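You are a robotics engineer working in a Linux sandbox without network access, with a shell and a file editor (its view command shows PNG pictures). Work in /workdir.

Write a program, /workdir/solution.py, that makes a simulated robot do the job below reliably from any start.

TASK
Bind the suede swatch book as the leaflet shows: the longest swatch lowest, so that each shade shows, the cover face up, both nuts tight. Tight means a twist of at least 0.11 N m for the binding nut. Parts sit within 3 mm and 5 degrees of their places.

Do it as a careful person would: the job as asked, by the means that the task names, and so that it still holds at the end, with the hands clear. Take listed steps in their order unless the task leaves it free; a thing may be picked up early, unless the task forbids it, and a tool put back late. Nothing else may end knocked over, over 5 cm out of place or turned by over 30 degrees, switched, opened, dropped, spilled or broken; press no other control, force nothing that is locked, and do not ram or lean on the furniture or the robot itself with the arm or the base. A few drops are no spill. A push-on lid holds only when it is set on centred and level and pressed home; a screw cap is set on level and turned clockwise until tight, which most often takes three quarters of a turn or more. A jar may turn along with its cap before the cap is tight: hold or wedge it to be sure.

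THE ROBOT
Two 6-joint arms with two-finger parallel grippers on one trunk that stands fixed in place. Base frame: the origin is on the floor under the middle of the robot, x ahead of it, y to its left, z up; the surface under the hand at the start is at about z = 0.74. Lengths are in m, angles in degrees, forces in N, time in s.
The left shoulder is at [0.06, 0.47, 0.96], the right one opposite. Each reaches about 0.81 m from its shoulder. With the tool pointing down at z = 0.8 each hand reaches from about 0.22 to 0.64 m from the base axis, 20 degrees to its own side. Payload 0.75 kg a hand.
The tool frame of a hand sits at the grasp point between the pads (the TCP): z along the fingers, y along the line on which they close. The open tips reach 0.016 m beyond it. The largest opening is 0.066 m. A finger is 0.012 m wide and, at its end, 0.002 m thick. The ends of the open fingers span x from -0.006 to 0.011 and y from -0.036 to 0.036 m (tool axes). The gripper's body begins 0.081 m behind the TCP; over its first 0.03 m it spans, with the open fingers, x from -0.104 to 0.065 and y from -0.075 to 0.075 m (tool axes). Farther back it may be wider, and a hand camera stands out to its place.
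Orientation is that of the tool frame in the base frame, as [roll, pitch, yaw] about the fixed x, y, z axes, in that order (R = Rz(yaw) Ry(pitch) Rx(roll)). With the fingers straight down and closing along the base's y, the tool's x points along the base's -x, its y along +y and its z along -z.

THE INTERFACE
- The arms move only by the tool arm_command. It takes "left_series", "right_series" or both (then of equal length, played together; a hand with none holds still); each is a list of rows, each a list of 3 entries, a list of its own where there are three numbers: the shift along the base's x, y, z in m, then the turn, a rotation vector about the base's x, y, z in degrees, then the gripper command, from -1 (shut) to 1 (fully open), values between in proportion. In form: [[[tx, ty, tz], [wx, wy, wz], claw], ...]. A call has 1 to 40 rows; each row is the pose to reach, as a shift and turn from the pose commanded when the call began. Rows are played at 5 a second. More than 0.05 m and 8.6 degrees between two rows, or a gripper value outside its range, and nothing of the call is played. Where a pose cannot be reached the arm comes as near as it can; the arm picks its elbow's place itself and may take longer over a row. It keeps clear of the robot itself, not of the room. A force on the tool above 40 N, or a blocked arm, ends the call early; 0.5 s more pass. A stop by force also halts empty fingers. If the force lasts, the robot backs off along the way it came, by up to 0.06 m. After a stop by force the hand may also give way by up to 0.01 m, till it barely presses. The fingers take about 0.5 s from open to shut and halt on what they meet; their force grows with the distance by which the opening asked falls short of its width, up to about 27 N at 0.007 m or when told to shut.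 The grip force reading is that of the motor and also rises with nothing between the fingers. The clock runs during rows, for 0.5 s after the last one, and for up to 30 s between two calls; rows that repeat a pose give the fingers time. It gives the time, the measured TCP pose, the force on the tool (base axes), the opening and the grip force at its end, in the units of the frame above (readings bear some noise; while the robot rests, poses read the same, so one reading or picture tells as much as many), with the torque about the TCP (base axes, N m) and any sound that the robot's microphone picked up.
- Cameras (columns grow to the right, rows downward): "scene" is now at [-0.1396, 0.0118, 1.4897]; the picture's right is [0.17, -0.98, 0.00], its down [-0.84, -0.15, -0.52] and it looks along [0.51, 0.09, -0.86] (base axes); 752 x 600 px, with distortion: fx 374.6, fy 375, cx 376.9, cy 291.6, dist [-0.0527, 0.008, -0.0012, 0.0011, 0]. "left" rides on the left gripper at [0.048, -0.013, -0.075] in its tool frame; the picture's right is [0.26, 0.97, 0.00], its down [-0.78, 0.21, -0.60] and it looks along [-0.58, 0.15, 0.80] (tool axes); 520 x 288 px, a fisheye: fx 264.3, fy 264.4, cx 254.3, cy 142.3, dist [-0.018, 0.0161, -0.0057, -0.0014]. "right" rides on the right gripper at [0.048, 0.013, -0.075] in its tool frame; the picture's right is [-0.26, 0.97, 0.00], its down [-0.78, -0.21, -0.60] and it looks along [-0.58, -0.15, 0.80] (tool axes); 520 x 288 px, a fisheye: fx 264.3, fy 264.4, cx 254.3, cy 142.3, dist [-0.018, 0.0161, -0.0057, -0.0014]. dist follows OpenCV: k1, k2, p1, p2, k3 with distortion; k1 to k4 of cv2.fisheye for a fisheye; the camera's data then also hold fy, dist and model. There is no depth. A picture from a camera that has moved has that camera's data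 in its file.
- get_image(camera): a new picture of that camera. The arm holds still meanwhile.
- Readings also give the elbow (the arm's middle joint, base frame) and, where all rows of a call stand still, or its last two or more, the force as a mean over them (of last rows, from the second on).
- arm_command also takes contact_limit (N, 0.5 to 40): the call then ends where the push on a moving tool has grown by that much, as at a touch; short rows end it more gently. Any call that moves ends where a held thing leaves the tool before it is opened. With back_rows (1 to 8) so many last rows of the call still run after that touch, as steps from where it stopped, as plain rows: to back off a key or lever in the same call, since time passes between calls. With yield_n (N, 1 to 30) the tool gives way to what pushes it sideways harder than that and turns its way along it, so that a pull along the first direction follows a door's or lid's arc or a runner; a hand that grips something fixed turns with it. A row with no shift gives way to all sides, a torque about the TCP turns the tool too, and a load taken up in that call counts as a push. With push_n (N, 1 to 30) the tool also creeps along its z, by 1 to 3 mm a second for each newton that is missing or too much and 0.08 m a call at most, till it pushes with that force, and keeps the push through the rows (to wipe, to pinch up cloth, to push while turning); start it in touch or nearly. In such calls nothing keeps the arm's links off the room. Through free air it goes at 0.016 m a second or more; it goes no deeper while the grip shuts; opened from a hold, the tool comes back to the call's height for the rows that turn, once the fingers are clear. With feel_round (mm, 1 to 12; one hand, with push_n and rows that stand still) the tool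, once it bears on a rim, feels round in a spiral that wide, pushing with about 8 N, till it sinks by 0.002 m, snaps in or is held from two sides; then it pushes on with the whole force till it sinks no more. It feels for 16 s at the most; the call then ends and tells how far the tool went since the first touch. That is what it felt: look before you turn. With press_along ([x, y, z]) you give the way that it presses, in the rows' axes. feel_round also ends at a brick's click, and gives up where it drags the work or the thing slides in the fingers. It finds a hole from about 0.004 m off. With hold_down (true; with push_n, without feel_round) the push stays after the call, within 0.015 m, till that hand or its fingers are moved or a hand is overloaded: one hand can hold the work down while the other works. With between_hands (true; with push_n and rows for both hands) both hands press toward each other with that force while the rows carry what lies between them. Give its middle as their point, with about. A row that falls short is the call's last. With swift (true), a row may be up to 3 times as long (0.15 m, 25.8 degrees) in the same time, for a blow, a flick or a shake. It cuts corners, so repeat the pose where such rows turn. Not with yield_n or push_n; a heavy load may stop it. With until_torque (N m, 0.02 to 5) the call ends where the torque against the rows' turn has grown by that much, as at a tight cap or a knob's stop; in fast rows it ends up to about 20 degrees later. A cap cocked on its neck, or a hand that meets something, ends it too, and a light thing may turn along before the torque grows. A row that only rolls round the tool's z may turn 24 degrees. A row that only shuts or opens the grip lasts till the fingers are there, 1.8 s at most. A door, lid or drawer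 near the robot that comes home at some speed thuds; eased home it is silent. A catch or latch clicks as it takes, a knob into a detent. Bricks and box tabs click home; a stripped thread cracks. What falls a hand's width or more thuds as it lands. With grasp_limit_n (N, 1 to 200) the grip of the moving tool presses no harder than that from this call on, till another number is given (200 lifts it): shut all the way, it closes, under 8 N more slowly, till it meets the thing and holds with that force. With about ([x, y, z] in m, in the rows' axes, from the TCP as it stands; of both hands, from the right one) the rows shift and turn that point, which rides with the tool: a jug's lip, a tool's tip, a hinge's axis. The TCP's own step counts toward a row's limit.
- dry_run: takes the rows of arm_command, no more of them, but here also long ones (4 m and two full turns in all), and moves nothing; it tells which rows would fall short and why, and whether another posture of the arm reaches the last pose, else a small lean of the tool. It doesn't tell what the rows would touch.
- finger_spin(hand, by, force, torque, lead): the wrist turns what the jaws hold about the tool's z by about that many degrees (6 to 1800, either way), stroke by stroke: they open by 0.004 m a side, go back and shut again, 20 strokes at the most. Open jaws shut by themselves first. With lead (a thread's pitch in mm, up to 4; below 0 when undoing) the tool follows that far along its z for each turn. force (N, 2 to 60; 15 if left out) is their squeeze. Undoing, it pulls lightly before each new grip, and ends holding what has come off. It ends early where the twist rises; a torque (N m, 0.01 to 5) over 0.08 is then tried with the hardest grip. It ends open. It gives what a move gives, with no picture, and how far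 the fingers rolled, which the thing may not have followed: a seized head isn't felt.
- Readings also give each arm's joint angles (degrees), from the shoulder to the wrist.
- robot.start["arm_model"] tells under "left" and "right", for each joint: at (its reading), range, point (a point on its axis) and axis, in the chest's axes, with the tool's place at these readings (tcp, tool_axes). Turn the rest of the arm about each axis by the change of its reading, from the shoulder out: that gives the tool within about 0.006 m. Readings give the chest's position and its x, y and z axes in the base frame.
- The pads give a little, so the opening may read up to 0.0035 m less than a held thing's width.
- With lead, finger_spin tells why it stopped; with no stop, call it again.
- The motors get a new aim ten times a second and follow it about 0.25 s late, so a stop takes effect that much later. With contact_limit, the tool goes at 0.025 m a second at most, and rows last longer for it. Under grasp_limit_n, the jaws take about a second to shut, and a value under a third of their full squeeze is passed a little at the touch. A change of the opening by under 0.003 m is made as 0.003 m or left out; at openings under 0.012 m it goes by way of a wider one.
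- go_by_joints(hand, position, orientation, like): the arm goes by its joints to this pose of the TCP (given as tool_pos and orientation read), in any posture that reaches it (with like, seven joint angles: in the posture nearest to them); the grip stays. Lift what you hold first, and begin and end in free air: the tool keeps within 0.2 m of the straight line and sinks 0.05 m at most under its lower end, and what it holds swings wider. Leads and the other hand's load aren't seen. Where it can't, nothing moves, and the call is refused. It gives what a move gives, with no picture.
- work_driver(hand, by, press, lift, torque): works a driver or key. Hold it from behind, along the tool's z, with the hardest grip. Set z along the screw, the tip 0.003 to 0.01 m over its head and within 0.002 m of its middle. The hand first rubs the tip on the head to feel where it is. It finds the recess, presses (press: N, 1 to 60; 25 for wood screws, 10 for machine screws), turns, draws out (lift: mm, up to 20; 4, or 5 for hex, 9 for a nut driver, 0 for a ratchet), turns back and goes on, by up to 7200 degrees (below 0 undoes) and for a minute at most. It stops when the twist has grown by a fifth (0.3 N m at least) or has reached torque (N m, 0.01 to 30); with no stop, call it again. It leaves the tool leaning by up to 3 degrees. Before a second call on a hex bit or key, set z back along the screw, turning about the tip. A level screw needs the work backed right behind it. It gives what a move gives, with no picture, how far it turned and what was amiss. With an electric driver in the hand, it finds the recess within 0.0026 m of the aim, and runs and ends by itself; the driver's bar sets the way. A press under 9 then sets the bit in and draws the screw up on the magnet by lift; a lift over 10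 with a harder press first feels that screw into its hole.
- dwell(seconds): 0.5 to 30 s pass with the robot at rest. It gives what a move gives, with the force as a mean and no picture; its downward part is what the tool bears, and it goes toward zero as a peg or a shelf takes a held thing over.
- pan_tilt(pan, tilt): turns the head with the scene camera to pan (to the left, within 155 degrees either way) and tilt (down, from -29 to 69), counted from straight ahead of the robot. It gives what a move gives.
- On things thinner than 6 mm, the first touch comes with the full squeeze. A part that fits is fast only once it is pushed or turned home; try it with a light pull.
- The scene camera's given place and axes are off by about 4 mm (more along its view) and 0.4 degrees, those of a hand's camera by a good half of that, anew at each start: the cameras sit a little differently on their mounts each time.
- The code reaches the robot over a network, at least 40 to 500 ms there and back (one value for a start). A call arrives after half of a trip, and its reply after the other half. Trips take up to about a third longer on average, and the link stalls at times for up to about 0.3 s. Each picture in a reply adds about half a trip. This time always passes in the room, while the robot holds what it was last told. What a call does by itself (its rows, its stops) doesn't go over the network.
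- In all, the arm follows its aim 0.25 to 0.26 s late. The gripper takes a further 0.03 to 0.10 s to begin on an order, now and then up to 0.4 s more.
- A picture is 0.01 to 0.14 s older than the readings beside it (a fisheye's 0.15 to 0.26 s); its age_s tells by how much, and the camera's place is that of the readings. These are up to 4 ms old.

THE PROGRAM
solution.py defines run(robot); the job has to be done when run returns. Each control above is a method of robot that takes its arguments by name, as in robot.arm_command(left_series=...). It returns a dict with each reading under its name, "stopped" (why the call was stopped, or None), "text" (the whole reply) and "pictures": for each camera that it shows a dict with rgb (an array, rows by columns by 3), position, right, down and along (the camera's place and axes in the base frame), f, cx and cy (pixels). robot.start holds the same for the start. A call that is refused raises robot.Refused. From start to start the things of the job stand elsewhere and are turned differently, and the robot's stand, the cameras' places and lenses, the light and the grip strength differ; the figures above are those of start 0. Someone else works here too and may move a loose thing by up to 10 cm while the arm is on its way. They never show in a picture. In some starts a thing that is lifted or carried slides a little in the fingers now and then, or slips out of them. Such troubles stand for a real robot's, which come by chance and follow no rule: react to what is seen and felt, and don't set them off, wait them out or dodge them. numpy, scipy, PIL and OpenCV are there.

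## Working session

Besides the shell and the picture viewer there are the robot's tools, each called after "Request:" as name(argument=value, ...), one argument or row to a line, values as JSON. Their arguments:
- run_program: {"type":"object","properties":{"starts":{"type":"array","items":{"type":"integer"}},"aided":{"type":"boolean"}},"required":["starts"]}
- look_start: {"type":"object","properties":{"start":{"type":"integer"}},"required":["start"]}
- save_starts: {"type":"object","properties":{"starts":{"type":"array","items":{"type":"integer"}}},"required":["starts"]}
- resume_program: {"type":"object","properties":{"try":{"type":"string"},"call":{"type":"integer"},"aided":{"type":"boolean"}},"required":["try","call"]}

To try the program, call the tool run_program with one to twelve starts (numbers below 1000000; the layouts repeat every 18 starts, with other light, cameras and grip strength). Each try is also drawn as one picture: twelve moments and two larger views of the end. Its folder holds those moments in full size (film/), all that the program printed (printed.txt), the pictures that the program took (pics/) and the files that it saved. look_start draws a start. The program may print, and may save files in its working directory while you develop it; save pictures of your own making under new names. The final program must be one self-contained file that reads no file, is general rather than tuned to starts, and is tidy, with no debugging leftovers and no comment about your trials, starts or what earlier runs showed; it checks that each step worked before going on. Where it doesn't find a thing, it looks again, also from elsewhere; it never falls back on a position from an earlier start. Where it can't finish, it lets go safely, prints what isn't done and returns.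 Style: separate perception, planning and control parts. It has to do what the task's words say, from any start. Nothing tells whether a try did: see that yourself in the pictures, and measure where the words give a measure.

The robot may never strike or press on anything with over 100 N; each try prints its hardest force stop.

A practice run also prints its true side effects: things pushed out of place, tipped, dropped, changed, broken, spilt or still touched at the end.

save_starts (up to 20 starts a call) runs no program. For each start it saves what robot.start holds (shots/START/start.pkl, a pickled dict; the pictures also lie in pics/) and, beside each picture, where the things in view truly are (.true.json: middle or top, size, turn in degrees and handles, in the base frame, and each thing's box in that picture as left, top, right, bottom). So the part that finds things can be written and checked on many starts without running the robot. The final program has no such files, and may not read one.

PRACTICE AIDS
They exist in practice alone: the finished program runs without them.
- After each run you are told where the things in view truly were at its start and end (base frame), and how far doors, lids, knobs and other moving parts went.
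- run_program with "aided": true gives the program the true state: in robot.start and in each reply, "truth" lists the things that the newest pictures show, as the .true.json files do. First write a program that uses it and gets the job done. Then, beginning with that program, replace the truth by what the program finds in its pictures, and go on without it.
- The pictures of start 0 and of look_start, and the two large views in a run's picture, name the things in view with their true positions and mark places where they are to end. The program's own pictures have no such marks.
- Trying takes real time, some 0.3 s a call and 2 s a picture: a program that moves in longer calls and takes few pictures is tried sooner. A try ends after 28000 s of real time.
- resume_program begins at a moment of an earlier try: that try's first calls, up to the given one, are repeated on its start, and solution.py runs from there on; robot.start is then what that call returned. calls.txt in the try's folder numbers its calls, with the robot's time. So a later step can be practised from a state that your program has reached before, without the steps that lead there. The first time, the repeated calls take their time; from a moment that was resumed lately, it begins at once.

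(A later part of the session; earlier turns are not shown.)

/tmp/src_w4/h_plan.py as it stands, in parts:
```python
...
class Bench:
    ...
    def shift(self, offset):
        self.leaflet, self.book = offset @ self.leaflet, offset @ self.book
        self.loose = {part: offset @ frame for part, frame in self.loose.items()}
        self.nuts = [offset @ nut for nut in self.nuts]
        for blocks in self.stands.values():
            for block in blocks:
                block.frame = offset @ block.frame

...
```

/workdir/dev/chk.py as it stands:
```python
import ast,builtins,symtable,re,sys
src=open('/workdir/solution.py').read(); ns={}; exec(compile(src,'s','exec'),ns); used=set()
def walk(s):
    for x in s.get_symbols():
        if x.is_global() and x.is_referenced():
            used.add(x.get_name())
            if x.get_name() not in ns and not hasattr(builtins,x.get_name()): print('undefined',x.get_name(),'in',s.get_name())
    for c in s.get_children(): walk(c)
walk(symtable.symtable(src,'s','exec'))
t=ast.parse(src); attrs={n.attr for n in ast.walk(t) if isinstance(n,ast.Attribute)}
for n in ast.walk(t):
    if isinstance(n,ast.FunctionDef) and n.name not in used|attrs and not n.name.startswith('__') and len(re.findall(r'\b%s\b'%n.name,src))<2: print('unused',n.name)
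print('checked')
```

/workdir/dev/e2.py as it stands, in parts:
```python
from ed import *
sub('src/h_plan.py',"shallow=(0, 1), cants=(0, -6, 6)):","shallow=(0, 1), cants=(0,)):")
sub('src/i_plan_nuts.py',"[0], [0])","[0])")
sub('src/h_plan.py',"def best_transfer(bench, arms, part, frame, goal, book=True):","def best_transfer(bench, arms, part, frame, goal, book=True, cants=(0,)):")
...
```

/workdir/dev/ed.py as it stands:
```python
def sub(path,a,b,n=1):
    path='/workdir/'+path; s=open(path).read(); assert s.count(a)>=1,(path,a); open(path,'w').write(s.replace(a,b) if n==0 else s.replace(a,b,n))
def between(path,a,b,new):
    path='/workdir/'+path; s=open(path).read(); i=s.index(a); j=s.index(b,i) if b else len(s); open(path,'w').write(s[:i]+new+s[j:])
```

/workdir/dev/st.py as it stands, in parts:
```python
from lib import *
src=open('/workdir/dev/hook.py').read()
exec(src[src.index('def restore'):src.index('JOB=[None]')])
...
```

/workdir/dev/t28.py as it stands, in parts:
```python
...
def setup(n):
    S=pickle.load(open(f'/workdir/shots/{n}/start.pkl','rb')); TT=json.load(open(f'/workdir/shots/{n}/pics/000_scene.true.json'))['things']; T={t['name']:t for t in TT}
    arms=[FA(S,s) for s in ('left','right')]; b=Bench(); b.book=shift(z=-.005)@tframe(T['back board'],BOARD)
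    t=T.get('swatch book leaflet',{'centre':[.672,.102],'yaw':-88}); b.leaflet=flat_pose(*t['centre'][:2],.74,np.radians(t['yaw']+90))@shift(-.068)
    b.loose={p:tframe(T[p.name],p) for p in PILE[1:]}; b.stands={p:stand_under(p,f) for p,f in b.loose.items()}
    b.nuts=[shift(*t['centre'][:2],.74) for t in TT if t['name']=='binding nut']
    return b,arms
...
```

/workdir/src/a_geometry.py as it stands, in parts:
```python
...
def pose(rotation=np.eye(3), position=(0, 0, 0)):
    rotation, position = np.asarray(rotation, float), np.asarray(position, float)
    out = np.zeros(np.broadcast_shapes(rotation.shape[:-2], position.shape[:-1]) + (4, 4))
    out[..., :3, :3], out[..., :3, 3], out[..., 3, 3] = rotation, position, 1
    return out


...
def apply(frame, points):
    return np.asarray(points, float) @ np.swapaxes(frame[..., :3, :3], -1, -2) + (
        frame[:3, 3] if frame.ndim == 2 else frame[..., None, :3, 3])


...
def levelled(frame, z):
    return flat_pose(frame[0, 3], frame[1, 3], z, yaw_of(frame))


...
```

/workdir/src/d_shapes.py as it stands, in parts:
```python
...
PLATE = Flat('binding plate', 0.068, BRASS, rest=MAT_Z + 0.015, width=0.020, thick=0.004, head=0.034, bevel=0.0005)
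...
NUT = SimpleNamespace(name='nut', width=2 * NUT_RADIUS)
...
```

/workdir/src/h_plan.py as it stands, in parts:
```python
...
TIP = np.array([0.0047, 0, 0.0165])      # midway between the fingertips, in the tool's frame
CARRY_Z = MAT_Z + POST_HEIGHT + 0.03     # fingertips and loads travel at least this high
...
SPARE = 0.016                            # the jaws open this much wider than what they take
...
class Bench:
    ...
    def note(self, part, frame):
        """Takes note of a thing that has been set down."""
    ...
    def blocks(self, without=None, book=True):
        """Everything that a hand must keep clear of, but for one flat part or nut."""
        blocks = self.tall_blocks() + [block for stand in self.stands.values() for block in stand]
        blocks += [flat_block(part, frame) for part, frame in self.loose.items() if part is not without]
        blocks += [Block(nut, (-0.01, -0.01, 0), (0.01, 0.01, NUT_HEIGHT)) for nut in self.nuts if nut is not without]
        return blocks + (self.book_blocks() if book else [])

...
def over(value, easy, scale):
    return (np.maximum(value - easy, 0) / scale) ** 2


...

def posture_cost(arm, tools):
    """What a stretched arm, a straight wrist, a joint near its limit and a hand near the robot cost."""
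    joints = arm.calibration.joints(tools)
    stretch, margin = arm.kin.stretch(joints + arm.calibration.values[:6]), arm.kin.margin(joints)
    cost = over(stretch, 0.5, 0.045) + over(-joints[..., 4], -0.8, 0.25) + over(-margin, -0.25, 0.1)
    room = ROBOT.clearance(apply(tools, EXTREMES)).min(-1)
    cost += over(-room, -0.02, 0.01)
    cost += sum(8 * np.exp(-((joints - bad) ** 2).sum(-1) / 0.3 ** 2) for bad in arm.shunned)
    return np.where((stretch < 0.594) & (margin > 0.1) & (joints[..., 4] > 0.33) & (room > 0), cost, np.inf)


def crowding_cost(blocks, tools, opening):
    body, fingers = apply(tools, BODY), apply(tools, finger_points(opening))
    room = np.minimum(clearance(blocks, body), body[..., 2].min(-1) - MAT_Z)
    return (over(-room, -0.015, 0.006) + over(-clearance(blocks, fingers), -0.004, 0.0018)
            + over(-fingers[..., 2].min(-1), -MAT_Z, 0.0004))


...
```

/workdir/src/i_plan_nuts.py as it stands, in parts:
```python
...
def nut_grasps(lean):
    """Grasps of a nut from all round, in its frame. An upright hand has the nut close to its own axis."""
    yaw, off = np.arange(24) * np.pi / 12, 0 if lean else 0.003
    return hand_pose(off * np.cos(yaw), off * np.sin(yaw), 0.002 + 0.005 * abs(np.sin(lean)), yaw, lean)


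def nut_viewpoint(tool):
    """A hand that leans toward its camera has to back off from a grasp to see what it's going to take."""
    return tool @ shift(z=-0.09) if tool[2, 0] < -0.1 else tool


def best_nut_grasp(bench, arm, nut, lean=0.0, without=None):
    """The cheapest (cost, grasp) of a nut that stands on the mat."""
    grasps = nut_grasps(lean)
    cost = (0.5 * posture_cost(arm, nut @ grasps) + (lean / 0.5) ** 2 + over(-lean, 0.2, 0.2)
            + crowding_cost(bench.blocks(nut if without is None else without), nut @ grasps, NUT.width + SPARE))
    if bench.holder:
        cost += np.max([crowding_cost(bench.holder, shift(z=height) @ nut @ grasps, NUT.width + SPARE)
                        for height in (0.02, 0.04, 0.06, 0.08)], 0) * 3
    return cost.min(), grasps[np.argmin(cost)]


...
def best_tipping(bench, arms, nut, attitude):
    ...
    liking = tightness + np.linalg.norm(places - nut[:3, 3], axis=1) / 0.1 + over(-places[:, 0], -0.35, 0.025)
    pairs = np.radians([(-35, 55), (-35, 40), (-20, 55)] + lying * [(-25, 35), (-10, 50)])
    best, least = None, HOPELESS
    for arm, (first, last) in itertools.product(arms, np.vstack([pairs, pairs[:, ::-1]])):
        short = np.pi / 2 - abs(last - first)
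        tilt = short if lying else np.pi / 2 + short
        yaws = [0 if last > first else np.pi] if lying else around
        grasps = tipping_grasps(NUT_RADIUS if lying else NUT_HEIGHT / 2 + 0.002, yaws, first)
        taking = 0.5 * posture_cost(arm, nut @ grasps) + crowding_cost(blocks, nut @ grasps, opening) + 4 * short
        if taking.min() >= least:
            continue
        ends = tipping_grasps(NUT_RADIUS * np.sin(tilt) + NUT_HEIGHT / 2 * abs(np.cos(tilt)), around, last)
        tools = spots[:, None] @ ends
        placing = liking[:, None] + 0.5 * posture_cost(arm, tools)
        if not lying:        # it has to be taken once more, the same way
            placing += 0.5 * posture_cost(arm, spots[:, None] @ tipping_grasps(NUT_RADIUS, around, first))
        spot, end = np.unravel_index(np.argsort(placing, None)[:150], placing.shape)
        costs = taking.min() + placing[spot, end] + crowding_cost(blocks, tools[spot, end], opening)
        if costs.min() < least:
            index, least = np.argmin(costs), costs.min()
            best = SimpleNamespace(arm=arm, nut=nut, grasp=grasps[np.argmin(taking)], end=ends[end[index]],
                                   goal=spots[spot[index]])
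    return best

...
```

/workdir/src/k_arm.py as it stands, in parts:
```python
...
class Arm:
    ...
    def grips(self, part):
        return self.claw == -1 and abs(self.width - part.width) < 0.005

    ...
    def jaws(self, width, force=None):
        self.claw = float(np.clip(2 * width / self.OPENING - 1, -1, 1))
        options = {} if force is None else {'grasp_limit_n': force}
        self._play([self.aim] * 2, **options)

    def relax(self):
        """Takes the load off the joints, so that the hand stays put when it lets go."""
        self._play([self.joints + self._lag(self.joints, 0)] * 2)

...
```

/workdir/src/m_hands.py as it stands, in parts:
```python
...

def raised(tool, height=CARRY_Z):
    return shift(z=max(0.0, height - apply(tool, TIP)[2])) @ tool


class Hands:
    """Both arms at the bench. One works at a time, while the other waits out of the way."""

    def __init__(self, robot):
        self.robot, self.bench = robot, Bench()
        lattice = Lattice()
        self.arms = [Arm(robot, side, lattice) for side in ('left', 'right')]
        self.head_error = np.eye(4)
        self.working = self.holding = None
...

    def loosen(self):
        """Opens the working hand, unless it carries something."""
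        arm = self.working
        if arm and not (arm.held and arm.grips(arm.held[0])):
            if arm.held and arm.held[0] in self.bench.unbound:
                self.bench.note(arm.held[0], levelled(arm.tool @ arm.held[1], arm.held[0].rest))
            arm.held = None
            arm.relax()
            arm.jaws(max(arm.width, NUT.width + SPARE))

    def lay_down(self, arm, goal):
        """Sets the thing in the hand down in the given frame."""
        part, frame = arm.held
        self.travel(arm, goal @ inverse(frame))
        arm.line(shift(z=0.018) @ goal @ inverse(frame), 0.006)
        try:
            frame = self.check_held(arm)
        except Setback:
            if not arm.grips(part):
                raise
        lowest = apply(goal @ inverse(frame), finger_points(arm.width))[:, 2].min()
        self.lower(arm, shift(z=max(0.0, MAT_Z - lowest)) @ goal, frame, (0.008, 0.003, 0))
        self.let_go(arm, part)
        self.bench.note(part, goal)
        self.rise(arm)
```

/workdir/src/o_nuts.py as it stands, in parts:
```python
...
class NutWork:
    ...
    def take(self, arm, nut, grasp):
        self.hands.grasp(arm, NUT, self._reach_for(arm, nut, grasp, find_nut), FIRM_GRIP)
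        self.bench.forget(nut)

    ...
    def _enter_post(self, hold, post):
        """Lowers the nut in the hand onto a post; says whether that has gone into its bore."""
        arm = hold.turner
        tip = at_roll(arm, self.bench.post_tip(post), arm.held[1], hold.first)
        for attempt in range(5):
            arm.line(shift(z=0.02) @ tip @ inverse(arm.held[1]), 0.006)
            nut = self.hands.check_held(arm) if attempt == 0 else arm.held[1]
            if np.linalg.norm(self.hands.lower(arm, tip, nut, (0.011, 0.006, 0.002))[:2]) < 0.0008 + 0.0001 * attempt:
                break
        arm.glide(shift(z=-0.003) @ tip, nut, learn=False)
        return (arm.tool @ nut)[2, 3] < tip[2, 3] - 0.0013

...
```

```bash
cd /workdir && cat > /tmp/e1.py <<'E'
import sys; sys.path.insert(0,'/workdir/dev')
from ed import *
between('src/m_hands.py','def raised(','class Hands','')
sub('src/h_plan.py','def posture_cost(','''def raised(tools):
    """The poses lifted, if need be, to the height at which the hand travels."""
    return pose(position=np.maximum(CARRY_Z - (tools @ shift(*TIP))[..., 2, 3:], 0) * [0, 0, 1]) @ tools


def posture_cost(''')
between('src/i_plan_nuts.py','def nut_viewpoint(','def best_nut_grasp','''def nut_viewpoint(tools):
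    """A hand that leans toward its camera has to back off from a grasp to see what it's going to take."""
    return raised(tools @ pose(position=(tools[..., 2, :1] < -0.1) * [0, 0, -0.09]))


def reaching_cost(arm, tools):
    """What the postures cost in which a nut is taken or set down, and from which it's seen before."""
    return 0.5 * posture_cost(arm, tools) + 0.1 * posture_cost(arm, nut_viewpoint(tools))


''')
sub('src/i_plan_nuts.py','taking = 0.5 * posture_cost(arm, nut @ grasps) + crowding_cost','taking = reaching_cost(arm, nut @ grasps) + crowding_cost')
sub('src/i_plan_nuts.py','placing = liking[:, None] + 0.5 * posture_cost(arm, tools)','placing = liking[:, None] + reaching_cost(arm, tools)')
sub('src/i_plan_nuts.py','placing += 0.5 * posture_cost(arm, spots[:, None] @','placing += reaching_cost(arm, spots[:, None] @')
E
python /tmp/e1.py && cd dev && time python t79.py
```

```text
 0 | (442,-40) U | (417,-3) U | (352,41) sU | (488,139) U | (434,-9) U
 1 | (501,164) hsU | (310,135) U | (316,174) sU | (518,128) U | (301,176) U
 2 | (509,287) U | (425,263) U | (475,271) sU | (363,218) U | (516,-28) hsU
 3 | (342,81) U | (327,171) U | (488,178) sU | (441,18) hsU | (319,40) U
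 4 | (397,97) U | (518,204) U | (416,78) sU | (352,49) U | (381,151) U
 5 | (501,226) U | (455,271) U | (430,-23) sU | (355,-3) U | (504,53) hsU
 6 | (436,2) hsU | (490,15) U | (399,126) sU | (374,211) U | (304,56) U
 7 | (368,247) U | (394,216) U | (424,-5) sU | (319,287) U | (459,-38) hsU
 8 | (475,149) U | (547,4) - | (337,201) sU | (334,-33) U | (349,137) U
 9 | (548,283) U | (474,245) hsU | (305,-8) sU | (324,159) U | (368,50) U
10 | (340,84) U | (321,25) U | (420,259) sU | (305,239) U | (334,85) U
11 | (321,274) U | (330,-10) U | (323,171) sU | (308,232) U | (480,7) hsU
12 | (317,287) U | (496,-27) hsU | (372,142) sU | (449,288) U | (517,-30) U
13 | (365,89) U | (370,151) U | (369,49) sU | (346,169) U | (363,122) U
14 | (424,139) U | (502,47) hsU | (397,168) sU | (309,241) U | (515,234) hsU
15 | (472,6) U | (414,171) U | (475,21) sU | (331,288) U | (545,234) U
16 | (351,117) U | (326,116) U | (511,113) sU | (550,176) U | (383,139) U
17 | (391,290) U | (459,-36) hsU | (354,297) sU | (525,-32) U | (484,57) U
{'U': 89, '-': 1}
real	0m43.340s
user	0m43.060s
sys	0m0.311s
```

```bash
cd /workdir/dev && cat t28.py | head -40 && cat > t80.py <<'E'
from t28 import *
old=best_nut_grasp
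def new(bench, arm, nut, lean=0.0, without=None):
    grasps = nut_grasps(lean)
    cost = (reaching_cost(arm, nut @ grasps) + (lean / 0.5) ** 2 + over(-lean, 0.2, 0.2)
            + crowding_cost(bench.blocks(nut if without is None else without), nut @ grasps, NUT.width + SPARE))
    return cost.min(), grasps[np.argmin(cost)]
for n in range(18):
    b,arms=setup(n); b.loose={}; b.top=PLATE; out='%2d'%n
    for nut in b.nuts:
        o=[min((f(b,a,nut,l)[0],a.side[0],int(round(np.degrees(l)))) for a in arms for l in np.radians([0,15,30,-20,-40])) for f in (old,new)]
        out+=' | (%d,%d) %.1f %s %d -> %.1f %s %d'%(*nut[:2,3]*1000,*o[0],*o[1])
    print(out)
E
python t80.py
```

```text
from lib import *
import time
class FA:
    def __init__(s,S,side):
        s.side=side; s.kin=Kinematics(S['arm_model'][side],np.array(S['chest position'])); s.calibration=Calibration(s.kin,np.eye(4)); s.held=None; s.shunned=[]; s.width=.06
def setup(n):
    S=pickle.load(open(f'/workdir/shots/{n}/start.pkl','rb')); TT=json.load(open(f'/workdir/shots/{n}/pics/000_scene.true.json'))['things']; T={t['name']:t for t in TT}
    arms=[FA(S,s) for s in ('left','right')]; b=Bench(); b.book=shift(z=-.005)@tframe(T['back board'],BOARD)
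    t=T.get('swatch book leaflet',{'centre':[.672,.102],'yaw':-88}); b.leaflet=flat_pose(*t['centre'][:2],.74,np.radians(t['yaw']+90))@shift(-.068)
    b.loose={p:tframe(T[p.name],p) for p in PILE[1:]}; b.stands={p:stand_under(p,f) for p,f in b.loose.items()}
    b.nuts=[shift(*t['centre'][:2],.74) for t in TT if t['name']=='binding nut']
    return b,arms
def desc(g):
    tip=apply(g,TIP); return '%d/%s%d%s'%(round(tip[0]*1000),'h' if g[0,0]<0 else 't',round(np.degrees(np.arcsin(g[2,0]))),'c' if abs(g[2,1])>.01 else '')
def report(b,arms):
    out=[]; loose=dict(b.loose)
    for p in PILE[1:]:
        c,a,g,f=best_binding(b,arms,p,b.loose[p]); out.append('%s%.0f:%s'%(a.side[0].upper(),c,desc(g)) if a else '---'); del b.loose[p]; b.top=p
    b.loose=loose; b.top=BOARD
    return ' '.join('%-13s'%o for o in out)+' nuts %s'%np.array([min(upright_cost(a,apply(b.book,[x,0,.046])) for a in arms) for x in HOLE_X])
if __name__=='__main__':
  for n in range(18):
    b,arms=setup(n); t0=time.time(); print('%2d'%n,report(b,arms),'%.1fs'%(time.time()-t0)); t0=time.time()
    m=better_place_for_board(b,arms)
    if m: old=show(b.book)[[0,1,5]]; b.book=m[2]@shift(z=-.005); print(' >',report(b,arms),old.round(),show(b.book)[[0,1,5]].round(),m[0].side,'%.1fs'%(time.time()-t0))
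 0 | (348,222) 0.1 l 0 -> 0.1 l 0 | (576,32) 6.1 l 30 -> 6.3 l 30
 1 | (301,-67) 0.0 r 0 -> 0.0 r 0 | (327,46) 0.0 l 0 -> 0.0 l 0
 2 | (438,128) 0.0 l 0 -> 0.0 l 0 | (613,-146) 1.8 r 30 -> 1.9 r 30
 3 | (396,402) 0.3 l 15 -> 0.3 l 15 | (290,120) 0.0 l 0 -> 0.0 l 0
 4 | (414,121) 0.0 l 0 -> 0.0 l 0 | (407,165) 0.0 l 0 -> 0.0 l 0
 5 | (345,205) 0.1 l 0 -> 0.1 l 0 | (478,29) 0.9 l 15 -> 1.0 l 15
 6 | (652,275) 1.6 l 30 -> 1.7 l 30 | (479,177) 0.0 l 0 -> 0.0 l 0
 7 | (580,150) 1.0 l 15 -> 1.1 l 15 | (309,186) 0.2 l 0 -> 0.2 l 0
 8 | (479,229) 0.0 l 0 -> 0.0 l 0 | (575,146) 1.0 l 15 -> 1.1 l 15
 9 | (565,98) 1.6 l 30 -> 1.7 l 30 | (285,111) 0.0 l 0 -> 0.0 l 0
10 | (653,-171) 2.3 r 30 -> 2.5 r 30 | (302,156) 0.1 l 0 -> 0.1 l 0
11 | (372,17) 0.3 l 15 -> 0.3 l 15 | (513,85) 0.6 l 15 -> 0.7 l 15
12 | (416,4) 0.5 l 15 -> 0.6 l 15 | (615,-169) 1.6 r 30 -> 1.7 r 30
13 | (372,202) 0.0 l 0 -> 0.0 l 0 | (512,222) 0.0 l 0 -> 0.1 l 0
14 | (443,230) 0.0 l 0 -> 0.0 l 0 | (470,49) 0.5 l 15 -> 0.5 l 15
15 | (619,421) 0.3 l 15 -> 0.3 l 15 | (612,-188) 1.3 r 15 -> 1.5 r 30
16 | (439,124) 0.0 l 0 -> 0.0 l 0 | (303,275) 0.3 l 15 -> 0.3 l 15
17 | (332,189) 0.1 l 0 -> 0.1 l 0 | (296,63) 0.0 l 0 -> 0.0 l 0
```

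```bash
cd /workdir && cat > /tmp/e2.py <<'E'
import sys; sys.path.insert(0,'/workdir/dev')
from ed import *
sub('src/i_plan_nuts.py','cost = (0.5 * posture_cost(arm, nut @ grasps) + (lean / 0.5) ** 2','cost = (reaching_cost(arm, nut @ grasps) + (lean / 0.5) ** 2')
sub('src/o_nuts.py','< tip[2, 3] - 0.0013','< tip[2, 3] - 0.00065')
between('src/m_hands.py','    def loosen(self):','    def lay_down','''    def loosen(self):
        """Opens the working hand, unless it carries something; a load that has been stopped low down has landed."""
        arm = self.working
        if arm is None:
            return
        loaded = arm.held and arm.grips(arm.held[0])
        if not loaded or (arm.reply['stopped'] and apply(arm.tool, TIP)[2] < CARRY_Z - 0.015):
            if arm.held and arm.held[0] in self.bench.unbound:
                self.bench.note(arm.held[0], levelled(arm.tool @ arm.held[1], arm.held[0].rest))
            arm.held = None
            arm.relax()
            arm.jaws(arm.width + SPARE if loaded else max(arm.width, NUT.width + SPARE))

''')
E
python /tmp/e2.py && dev/mk.sh dev/none.py && python dev/chk.py; awk 'length>120' src/*.py; cat src/d_shapes.py src/e_survey.py
```

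```text
unused sg
unused restore
checked


# ======================================================================================
# Perception: the shapes of the parts and of the fingers
# ======================================================================================

HOLE_X = (-0.023, 0.023)     # the holes and the posts, along a part's x
HOLE_RADIUS = 0.0035
POST_RADIUS = 0.003
POST_HEIGHT = 0.0458
NUT_RADIUS = 0.0096
NUT_HEIGHT = 0.012
BRASS = (0.62, 0.47, 0.16)
LEAFLET_SIZE = (0.42, 0.29)
LEAFLET_LEAN = 0.31          # how far back it lies for each unit of height
LEFT_EDGE, RIGHT_EDGE, HEAD_EDGE, TAIL_EDGE, FIRST, SECOND = range(6)      # the last two: holes or posts


class Flat:
    """A flat part. Its frame lies on its top face, midway between the holes, with x toward the tail.

    Its colour is given relative to the bare mat's; rest is the height at which it is laid out.
    """

    def __init__(self, name, length, colour, rest=MAT_Z + 0.0157, width=0.045, thick=0.0035, head=0.037, bevel=0.0):
        self.name, self.length, self.colour = name, length, np.array(colour, float)
        self.rest, self.width, self.thick, self.bevel = rest, width, thick, bevel
        self.head, self.tail, self.middle = -head, length - head, length / 2 - head

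    def reversed(self, frame):
        """The frame that the part would have on the same spot, with its ends exchanged."""
        return frame @ flat_pose(2 * self.middle, 0, 0, np.pi)

    def apart(self, first, second):
        """How far apart the part's corners are in two frames, whichever way round it lies."""
        corners = apply(first, self.corners())
        return min(np.linalg.norm(apply(end, self.corners()) - corners, axis=1).max()
                   for end in (second, self.reversed(second)))

    def corners(self):
        return np.array([[x, y, 0] for x, y in ((self.head, self.width / 2), (self.tail, self.width / 2),
                                               (self.tail, -self.width / 2), (self.head, -self.width / 2))])

    def sides(self, eye):
        a, b, c, d = self.corners()
        rows = np.vstack([stroke(a, b, (0, 1, 0), LEFT_EDGE), stroke(d, c, (0, -1, 0), RIGHT_EDGE),
                          stroke(a, d, (-1, 0, 0), HEAD_EDGE, 2), stroke(b, c, (1, 0, 0), TAIL_EDGE, 2)])
        return self._with_walls(rows, eye)

    def fixings(self, eye):
        angles = np.arange(16) * np.pi / 8
        return self._with_walls(np.vstack([arc((x, 0, 0), HOLE_RADIUS, angles, FIRST + n, hole=True)
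                                           for n, x in enumerate(HOLE_X)]), eye)

    def _with_walls(self, rows, eye):
        """Where a wall shows, the outline is its lower rim, and is less sure."""
        facing = ((eye - rows[:, :3]) * rows[:, 6:9]).sum(1) / eye[2]
        rows[:, :3] -= self.bevel * rows[:, 6:9] * (facing <= 0.1)[:, None]
        rows[facing > 0.1 * bool(self.bevel), 2] -= self.thick
        rows[facing > 0.1, 9] *= 0.3
        return rows

    def outline(self, eye):
        return np.vstack([self.sides(eye), self.fixings(eye)])


class Board(Flat):
    """The flat part that has posts where the others have holes."""

    def fixings(self, eye):
        return np.vstack([post_outline(post, POST_HEIGHT - self.thick, eye) for post in (0, 1)])


BOARD = Board('back board', 0.180, (0.31, 0.32, 0.34), rest=MAT_Z, thick=0.005)
SWATCHES = [Flat('brown swatch', 0.176, (0.51, 0.39, 0.33)), Flat('red swatch', 0.164, (0.74, 0.37, 0.37)),
            Flat('orange swatch', 0.152, (0.83, 0.52, 0.29)), Flat('beige swatch', 0.140, (0.99, 0.90, 0.77)),
            Flat('green swatch', 0.128, (0.43, 0.53, 0.39)), Flat('blue swatch', 0.116, (0.32, 0.39, 0.57)),
            Flat('grey swatch', 0.104, (0.73, 0.74, 0.77))]
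COVER = Flat('front cover', 0.092, (0.28, 0.28, 0.31))
TITLE_X = COVER.tail - 0.009
PLATE = Flat('binding plate', 0.068, BRASS, rest=MAT_Z + 0.015, width=0.020, thick=0.004, head=0.034, bevel=0.0005)
PILE = [BOARD] + SWATCHES + [COVER, PLATE]       # the book, from the bottom up
NUT = SimpleNamespace(name='nut', width=2 * NUT_RADIUS)


def top_of(part):
    """The height of a part's top face in the book. The book's frame is the board's, but down on the mat."""
    return sum(lower.thick for lower in PILE[:PILE.index(part) + 1])


def post_outline(post, height, eye):
    """Post 0 or 1, in the frame of a part above which it stands this high."""
    return np.vstack([cylinder(eye, (HOLE_X[post], 0), POST_RADIUS, height - 0.001, 0.003, FIRST + post),
                      arc((HOLE_X[post], 0, height), POST_RADIUS - 0.001, np.arange(12) * np.pi / 6, FIRST + post)])


def book_outline(top, posts):
    """The outline of the book and of its bare posts, in the frame of the part that lies uppermost."""
    def outline(eye):
        rows = [top.sides(eye)] + [post_outline(post, POST_HEIGHT - top_of(top), eye) for post in posts]
        if top is PLATE:
            rows.append(COVER.sides(eye + [0, 0, PLATE.thick]))
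            rows[-1][:, 2] -= PLATE.thick
        return np.vstack(rows)
    return outline


def leaflet_outline(eye):
    """The leaflet, in a frame at the middle of its foot with x to the back."""
    (wide, high), back = LEAFLET_SIZE, LEAFLET_SIZE[1] * LEAFLET_LEAN
    a, b, c, d = (0, wide / 2, 0), (back, wide / 2, high), (back, -wide / 2, high), (0, -wide / 2, 0)
    return np.vstack([stroke(a, b, (0, 1, 0), 0, 1, 0.012), stroke(b, c, (0, 0, 1), 1, 1, 0.012),
                      stroke(d, c, (0, -1, 0), 2, 1, 0.012)])


def nut_outline(eye):
    """A nut, in a frame at the middle of its underside."""
    toward = np.arctan2(eye[1], eye[0])
    half = np.arccos(min(1.0, NUT_RADIUS / np.hypot(eye[0], eye[1])))
    dome = arc((0, 0, NUT_HEIGHT - 0.002), NUT_RADIUS - 0.0004, toward + np.linspace(half, 2 * np.pi - half, 24), 0)
    return np.vstack([dome, arc((0, 0, 0), NUT_RADIUS, toward + np.linspace(-half, half, int(14 * half)), 1)])


# How a nut may rest: its own frame in a level one on the mat under its middle. On its side, its dome is toward x.
STANDING = np.eye(4)
ON_ITS_SIDE = pose(about(1, np.pi / 2), (-NUT_HEIGHT / 2, 0, NUT_RADIUS))
ON_ITS_HEAD = pose(about(1, np.pi), (0, 0, NUT_HEIGHT))
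HALF_TURN = pose(about(2, np.pi))


def resting_outline(attitude):
    """The outline of a nut that rests in the given attitude."""
    rings = (0, NUT_RADIUS), (NUT_HEIGHT - 0.002, NUT_RADIUS - 0.0004), (NUT_HEIGHT - 0.0003, NUT_RADIUS / 2)
    points = np.vstack([arc((0, 0, z), radius, np.arange(24) * np.pi / 12, 0)[:, :3] for z, radius in rings])
    points = apply(attitude, points)
    middle = points.mean(0)

    def outline(eye):
        seen = (points - eye) @ np.linalg.svd((middle - eye)[None])[2].T
        rim = points[cv2.convexHull((seen[:, 1:] / seen[:, :1]).astype(np.float32), returnPoints=False)[:, 0]]
        return np.vstack([stroke(a, b, (a + b) / 2 - middle, 0, 1, 0.001) for a, b in zip(rim, np.roll(rim, 1, 0))])
    return outline


def finger_corners(opening, side):
    """A fingertip's two corners, and a point up each of the edges that run from them, in the tool's frame."""
    corners = np.array([[0.0097, 0.0002, 0.0169], [-0.0003, -0.0001, 0.0162],
                        [0.0152, 0.0133, -0.0117], [-0.0130, 0.0033, -0.0199]])
    return (corners + [0, opening / 2, 0]) * [1, side, 1]


def fingers_outline(opening):
    rows = []
    for side in (-1, 1):
        near, far, outer, back = finger_corners(opening, side)
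        rows += [stroke(near, far, (0, 0, 1), side + 1, 2, 0.001), stroke(far, back, (-1, 0, 0), side + 1),
                 stroke(near, outer, (0.5, 0.5 * side, 0.7), side + 1)]
    return np.vstack(rows)


def hide_fingers(view, tool, opening):
    reach = np.linspace(0, 1, 10)[:, None]
    for side in (-1, 1):
        near, far, outer, back = finger_corners(opening, side)
        rim = np.vstack([near + 2.6 * (outer - near) * reach[::-1], far + 2.4 * (back - far) * reach])
        pixels = view.pixels(apply(tool, rim))
        wide = pixels[0] + 600 * (pixels[0] - pixels[1]) / np.linalg.norm(pixels[0] - pixels[1])
        shape = np.vstack([pixels, pixels[-1] + [0, 600], wide]).round().astype(np.int32)
        cv2.fillPoly(view.hidden, [shape], 255)
        cv2.polylines(view.hidden, [shape], True, 255, 3)
    view.fingers = view.hidden.copy()


def hide_load(view, part, frame):
    if part is NUT:
        rim = nut_outline(apply(inverse(frame), view.pose[:3, 3]))[:, :3]
    else:
        corners = part.corners()
        rim = np.vstack([np.linspace(a, b, 12) for a, b in zip(corners, np.roll(corners, -1, 0))])
    shape = view.pixels(apply(frame, rim)).round().astype(np.int32)
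    cv2.fillPoly(view.hidden, [shape], 255)
    cv2.polylines(view.hidden, [shape], True, 255, 7)


# ======================================================================================
# Perception: finding things by their colours in a wide picture
# ======================================================================================

PLAUSIBLE, SURE = 0.38, 0.6      # merits of a sighting, which run from 0 to 1


def shade_of(colours):
    """Lightness, redness and blueness."""
    log = np.log(np.asarray(colours, np.float32) + 0.02)
    return np.stack([log.mean(-1), log[..., 0] - log[..., 1], log[..., 2] - log[..., 1]], -1)


def likeness(shades, colour, leeway=1.0):
    """How well shades agree with a colour, from 0 to 1. Brass gleams, so only its hue counts."""
    if np.array_equal(colour, BRASS):
        red, yellow = shades[..., 1], -shades[..., 2]
        return np.clip((yellow - 0.25) / 0.3, 0, 1) * np.exp(-((red - 0.26 * yellow) / 0.13) ** 2)
    return np.exp(-(((shades - shade_of(colour)) / [0.24, 0.11, 0.11] / leeway) ** 2).sum(-1))


def sameness(shades, other):
    """How well shades agree with another one of the same picture, from 0 to 1. Dark ones are the noisier."""
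    noise = np.array([0.07, 0.04, 0.04]) * (1 - 2 * np.minimum(other[..., :1], 0))
    return np.exp(-(((shades - other) / noise) ** 2).sum(-1))


def face_pattern(part, height=0.0, off=0.006):
    """Points on the plain portion of a part's face, and points just off each of its sides."""
    inset = min(off, 0.005)
    xs = np.linspace(part.head + inset, (TITLE_X - 0.005 if part is COVER else part.tail) - inset, 8)
    ys = np.linspace(-1, 1, 3) * (part.width / 2 - inset)
    beside = [lattice_of(xs, [side * (part.width / 2 + off)], [height]) for side in (-1, 1)]
    beyond = [lattice_of([x], ys, [height]) for x in (part.head - off, part.tail + off)]
    return lattice_of(xs, ys, [height]), beside + beyond


class Sighting:
    """The best of several searches for a thing."""

    def __init__(self):
        self.best, self.merit = None, 0.0

    def improve(self, search, *arguments):
        if self.merit < SURE:
            found, merit = search(*arguments)
            if merit > self.merit:
                self.best, self.merit = found, merit

    @property
    def place(self):
        return self.best if self.merit > PLAUSIBLE else None


class Survey:
    """What one picture shows of the bench, to within a centimetre or so."""

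    BENCH = lattice_of(np.arange(0.2, 0.8, 0.006), np.arange(-0.45, 0.7, 0.006), [MAT_Z])

    def __init__(self, view, leaflet=None):
        self.view = view
        pixels = view.pixels(self.BENCH)
        colours = view.sample(pixels[view.shows(pixels)])
        pale = colours[np.ptp(colours, axis=1) < 0.25 * colours.max(1)]
        level = np.percentile(pale.mean(1), 80) if len(pale) else 200
        white = pale[np.abs(pale.mean(1) / level - 1) < 0.1]
        self.shades = shade_of(view.smooth / (np.median(white, 0) if len(white) else level))
        self.leaflet = self._leaflet() if leaflet is None else leaflet

    def _shades(self, points):
        return self.view.sample(self.view.pixels(points), self.shades)

    def _like(self, points, colour):
        pixels = self.view.pixels(points)
        return likeness(self.view.sample(pixels, self.shades), colour) * self.view.shows(pixels)

    def _leaflet(self):
        """The leaflet is a pale rectangle before a darker wall, with dark drawings along its foot."""
        rim = leaflet_outline(None)[::2]
        sides = [rim[:, :3] + off * rim[:, 6:9] for off in (-0.008, 0.008)]
        paper = cv2.morphologyEx(self.shades[..., 0], cv2.MORPH_CLOSE, np.ones((9, 9), np.uint8))
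        drawing = lattice_of([0], np.linspace(-0.18, -0.06, 5), [0.04, 0.055])
        drawing[:, 0] = LEAFLET_LEAN * drawing[:, 2]
        best = np.array([0.63, 0.12, 0.0])
        for ticks, pitch in (((17, 34, 4), (0.008, 0.008, 0.04)), ((3, 3, 3), (0.003, 0.003, 0.012))):
            poses = best + lattice_of(*(np.arange(-n, n + 1) for n in ticks)) * pitch
            frames = flat_pose(poses[:, 0], poses[:, 1], MAT_Z, poses[:, 2])
            inner, outer = (self.view.sample(self.view.pixels(apply(frames, side)), paper) for side in sides)
            dark = -self._shades(apply(frames, drawing))[..., 0]
            best = poses[np.argmax(np.tanh((inner - outer) / 0.15).mean(1) + 0.3 * np.clip(dark / 0.7, 0, 1).mean(1))]
        guess = flat_pose(best[0], best[1], MAT_Z, best[2])
        return Fit([self.view], leaflet_outline, guess, (0.02, 0.02, 1e-4, 1e-4, 1e-4, 0.1), (5, 4, 3, 2)).frame

    def _hidden_by_leaflet(self, points):
        eye, local = apply(inverse(self.leaflet), self.view.pose[:3, 3]), apply(inverse(self.leaflet), points)
        depth, eye_depth = (p[..., 0] - LEAFLET_LEAN * p[..., 2] + 0.008 for p in (local, eye))
        crossing = eye + (local - eye) * (eye_depth / (eye_depth - depth))[..., None]
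        return (depth > 0) & (np.abs(crossing[..., 1]) < LEAFLET_SIZE[0] / 2 + 0.01)

    def _seeds(self, z, colour):
        points = self.BENCH + [0, 0, z - MAT_Z]
        like = self._like(points, colour) * ~self._hidden_by_leaflet(points)
        best = np.argsort(-like)[:2500]
        return points[best[like[best] > (0.4 if colour is BRASS else 0.15)]]

    def _search(self, seeds, middle, merit):
        """The frame of the best merit, of those whose point middle lies near a seed, and that merit."""
        def frames_of(poses):
            return flat_pose(poses[..., 0], poses[..., 1], 0, poses[..., 2]) @ shift(-middle)
        if len(seeds) == 0:
            return None, 0.0
        poses = np.unique(np.round(seeds * [1, 1, 0] / 0.012), axis=0) * 0.012
        turns, near = lattice_of([0], [0], np.arange(36) * np.pi / 18), lattice_of(*[np.arange(-2, 3)] * 3)
        for steps, keep in ((turns, 40), (near * [0.003, 0.003, 0.04], 4), (near * [0.001, 0.001, 0.015], 1)):
            poses = poses[:, None] + steps
            merits = merit(frames_of(poses.reshape(-1, 3))).reshape(poses.shape[:2])
            best = np.argsort(-merits.max(1))[:keep]
            poses = poses[best, merits[best].argmax(1)]
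        return frames_of(poses[0]), merits.max()

    def _brass(self, frames, points):
        """How much yellower than a neutral ground the picture is about the given points, from 0 to 1."""
        near = lattice_of([-0.003, 0, 0.003], [-0.003, 0, 0.003], [0])
        return np.clip(-self._shades(apply(frames, points)[..., None, :] + near)[..., 2].min(-1) / 0.5, 0, 1).mean(-1)

    def _title(self, frames):
        """How much the cover's gilt title shows, from 0 to 1."""
        shades = self._shades(apply(frames, lattice_of([TITLE_X], np.linspace(-0.014, 0.014, 5), [0])))
        return np.clip(-shades[..., 2] / 0.25, 0, 1).mean(-1)

    def marks(self, part, frames):
        """The evidence that the part's head end is where the frames have it, from 0 to 1."""
        if part is BOARD:
            return self._brass(frames, lattice_of(HOLE_X, [0], [0.01, 0.02, 0.03]))
        if part is COVER:
            return self._title(frames)
        if part is PLATE:        # its ends are alike: the left one counts as its head
            return 0.5 - 0.1 * frames[..., 1, 0]
        between = self._shades(apply(frames, [[0, 0, 0]]))
        near = lattice_of([-0.002, 0, 0.002], [-0.002, 0, 0.002], [0])
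        holes = [self._shades(apply(frames, near + [x, 0, 0])) for x in HOLE_X]
        return 1 - np.mean([sameness(hole, between).min(-1) for hole in holes], 0)

    def merit(self, part, frames, off=0.006):
        """How well one colour, the part's, fills its outline in each of the frames, and no more than that."""
        face, around = face_pattern(part, 0, off)
        if part is PLATE:
            inside, *outside = (self._like(apply(frames, points), BRASS).mean(1) for points in [face] + around)
            return inside - 0.4 * np.max(outside, 0) - 0.6 * np.mean(outside, 0)
        pixels = self.view.pixels(apply(frames, face))
        shades = self.view.sample(pixels, self.shades)
        own = np.median(shades, 1, keepdims=True)
        inside = (sameness(shades, own) * self.view.shows(pixels)).mean(1)
        outside = [sameness(self._shades(apply(frames, side)), own).mean(1) for side in around]
        marked = np.maximum(self.marks(part, frames), self.marks(part, part.reversed(frames)))
        return (likeness(own[:, 0], part.colour, 1.8) * (0.6 + 0.4 * marked)
                * (inside - 0.4 * np.max(outside, 0) - 0.6 * np.mean(outside, 0)))

    def flat(self, part, z):
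        """The likeliest frame of a loose part whose top face is at about the height z, and its merit."""
        level, seeds = shift(z=z), self._seeds(z, part.colour)
        frame, best = self._search(seeds, part.middle, lambda frames: self.merit(part, frames @ level))
        if frame is None:
            return None, 0.0
        near = frame @ level @ steps_within(0.012, 0.006, pitch=0.0015)
        frame = np.average(near, 0, np.exp(self.merit(part, near) / 0.07))
        frame = Fit([self.view], part.sides, frame, (0.002, 0.002, 1e-4, 1e-4, 1e-4, 0.04), (2, 2)).frame
        return max(frame, part.reversed(frame), key=lambda end: self.marks(part, end)), best

    def book(self, top):
        """The likeliest frame of the book when the given part lies uppermost, and its merit."""
        if top is BOARD:
            frame, best = self.flat(BOARD, MAT_Z + BOARD.thick)
            return None if frame is None else levelled(frame, MAT_Z), best
        pile = PILE[1:PILE.index(top) + 1]
        faces = [lattice_of([part.tail - 0.004], [-0.015, 0, 0.015], [MAT_Z + top_of(part)]) for part in pile[:-1]]
        faces.append(face_pattern(top, MAT_Z + top_of(top))[0])
        around = face_pattern(top, MAT_Z + top_of(top))[1]

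        def merit(frames):
            like = [self._like(apply(frames, face), part.colour).mean(1) for part, face in zip(pile, faces)]
            outside = np.mean([self._like(apply(frames, side), top.colour).mean(1) for side in around], 0)
            return 0.5 * like[-1] + 0.5 * np.mean(like[:-1] or like, 0) - outside
        frame, best = self._search(self._seeds(MAT_Z + top_of(top), top.colour), top.middle, merit)
        if frame is None:
            return None, 0.0
        frame = frame @ shift(z=MAT_Z)
        ends = [frame, top.reversed(frame)] if len(pile) == 1 else [frame]
        return max(ends, key=lambda end: self._brass(end, lattice_of(HOLE_X, [0], [0.02, 0.03]))), best

    def bare(self, points):
        """How much the mat looks bare at the given points, from 0 to 1."""
        pixels = self.view.pixels(points)
        shades = self.view.sample(pixels, self.shades)
        shades[..., 0] = np.minimum(shades[..., 0] + 0.35, 0)
        return likeness(shades, (0.98, 0.98, 0.98)) * self.view.shows(pixels) * ~self._hidden_by_leaflet(points)

    def nuts(self, count, book):
        """The frames of up to so many brass nuts that stand on the mat, and the merit of that list."""
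        seeds = self._seeds(MAT_Z + 0.008, BRASS)
        spots = (seeds[:, None] + lattice_of([-0.002, 0, 0.002], [-0.002, 0, 0.002], [0])).reshape(-1, 3)
        circle = arc((0, 0, 0), 1, np.arange(12) * np.pi / 6, 0)[:, :3]
        inner = self._like(spots[:, None] + 0.005 * circle, BRASS).mean(1)
        rim = self._like(spots[:, None] + 0.018 * circle, BRASS).max(1)
        ground = np.sort(self.bare(spots[:, None] + 0.022 * circle), 1)[:, -6:].mean(1)
        merits, found = (inner - 0.7 * rim) * ground, []
        if book is not None:
            posts = self.view.pixels(apply(book, lattice_of(HOLE_X, [0], np.linspace(0, POST_HEIGHT, 6))))
            merits *= np.linalg.norm(spots[:, None] - self.view.on_level(posts, MAT_Z + 0.008), axis=2).min(1) > 0.018
        for index in np.argsort(-merits):
            apart = all(np.linalg.norm(spots[index] - spots[other]) > 0.017 for other in found)
            if merits[index] > 0.3 and apart and len(found) < count:
                found.append(index)
        merit = min(merits[found], default=1.0) if len(found) == count else 0.1 * len(found)
        return [shift(*spots[index, :2], MAT_Z) for index in found], merit
```

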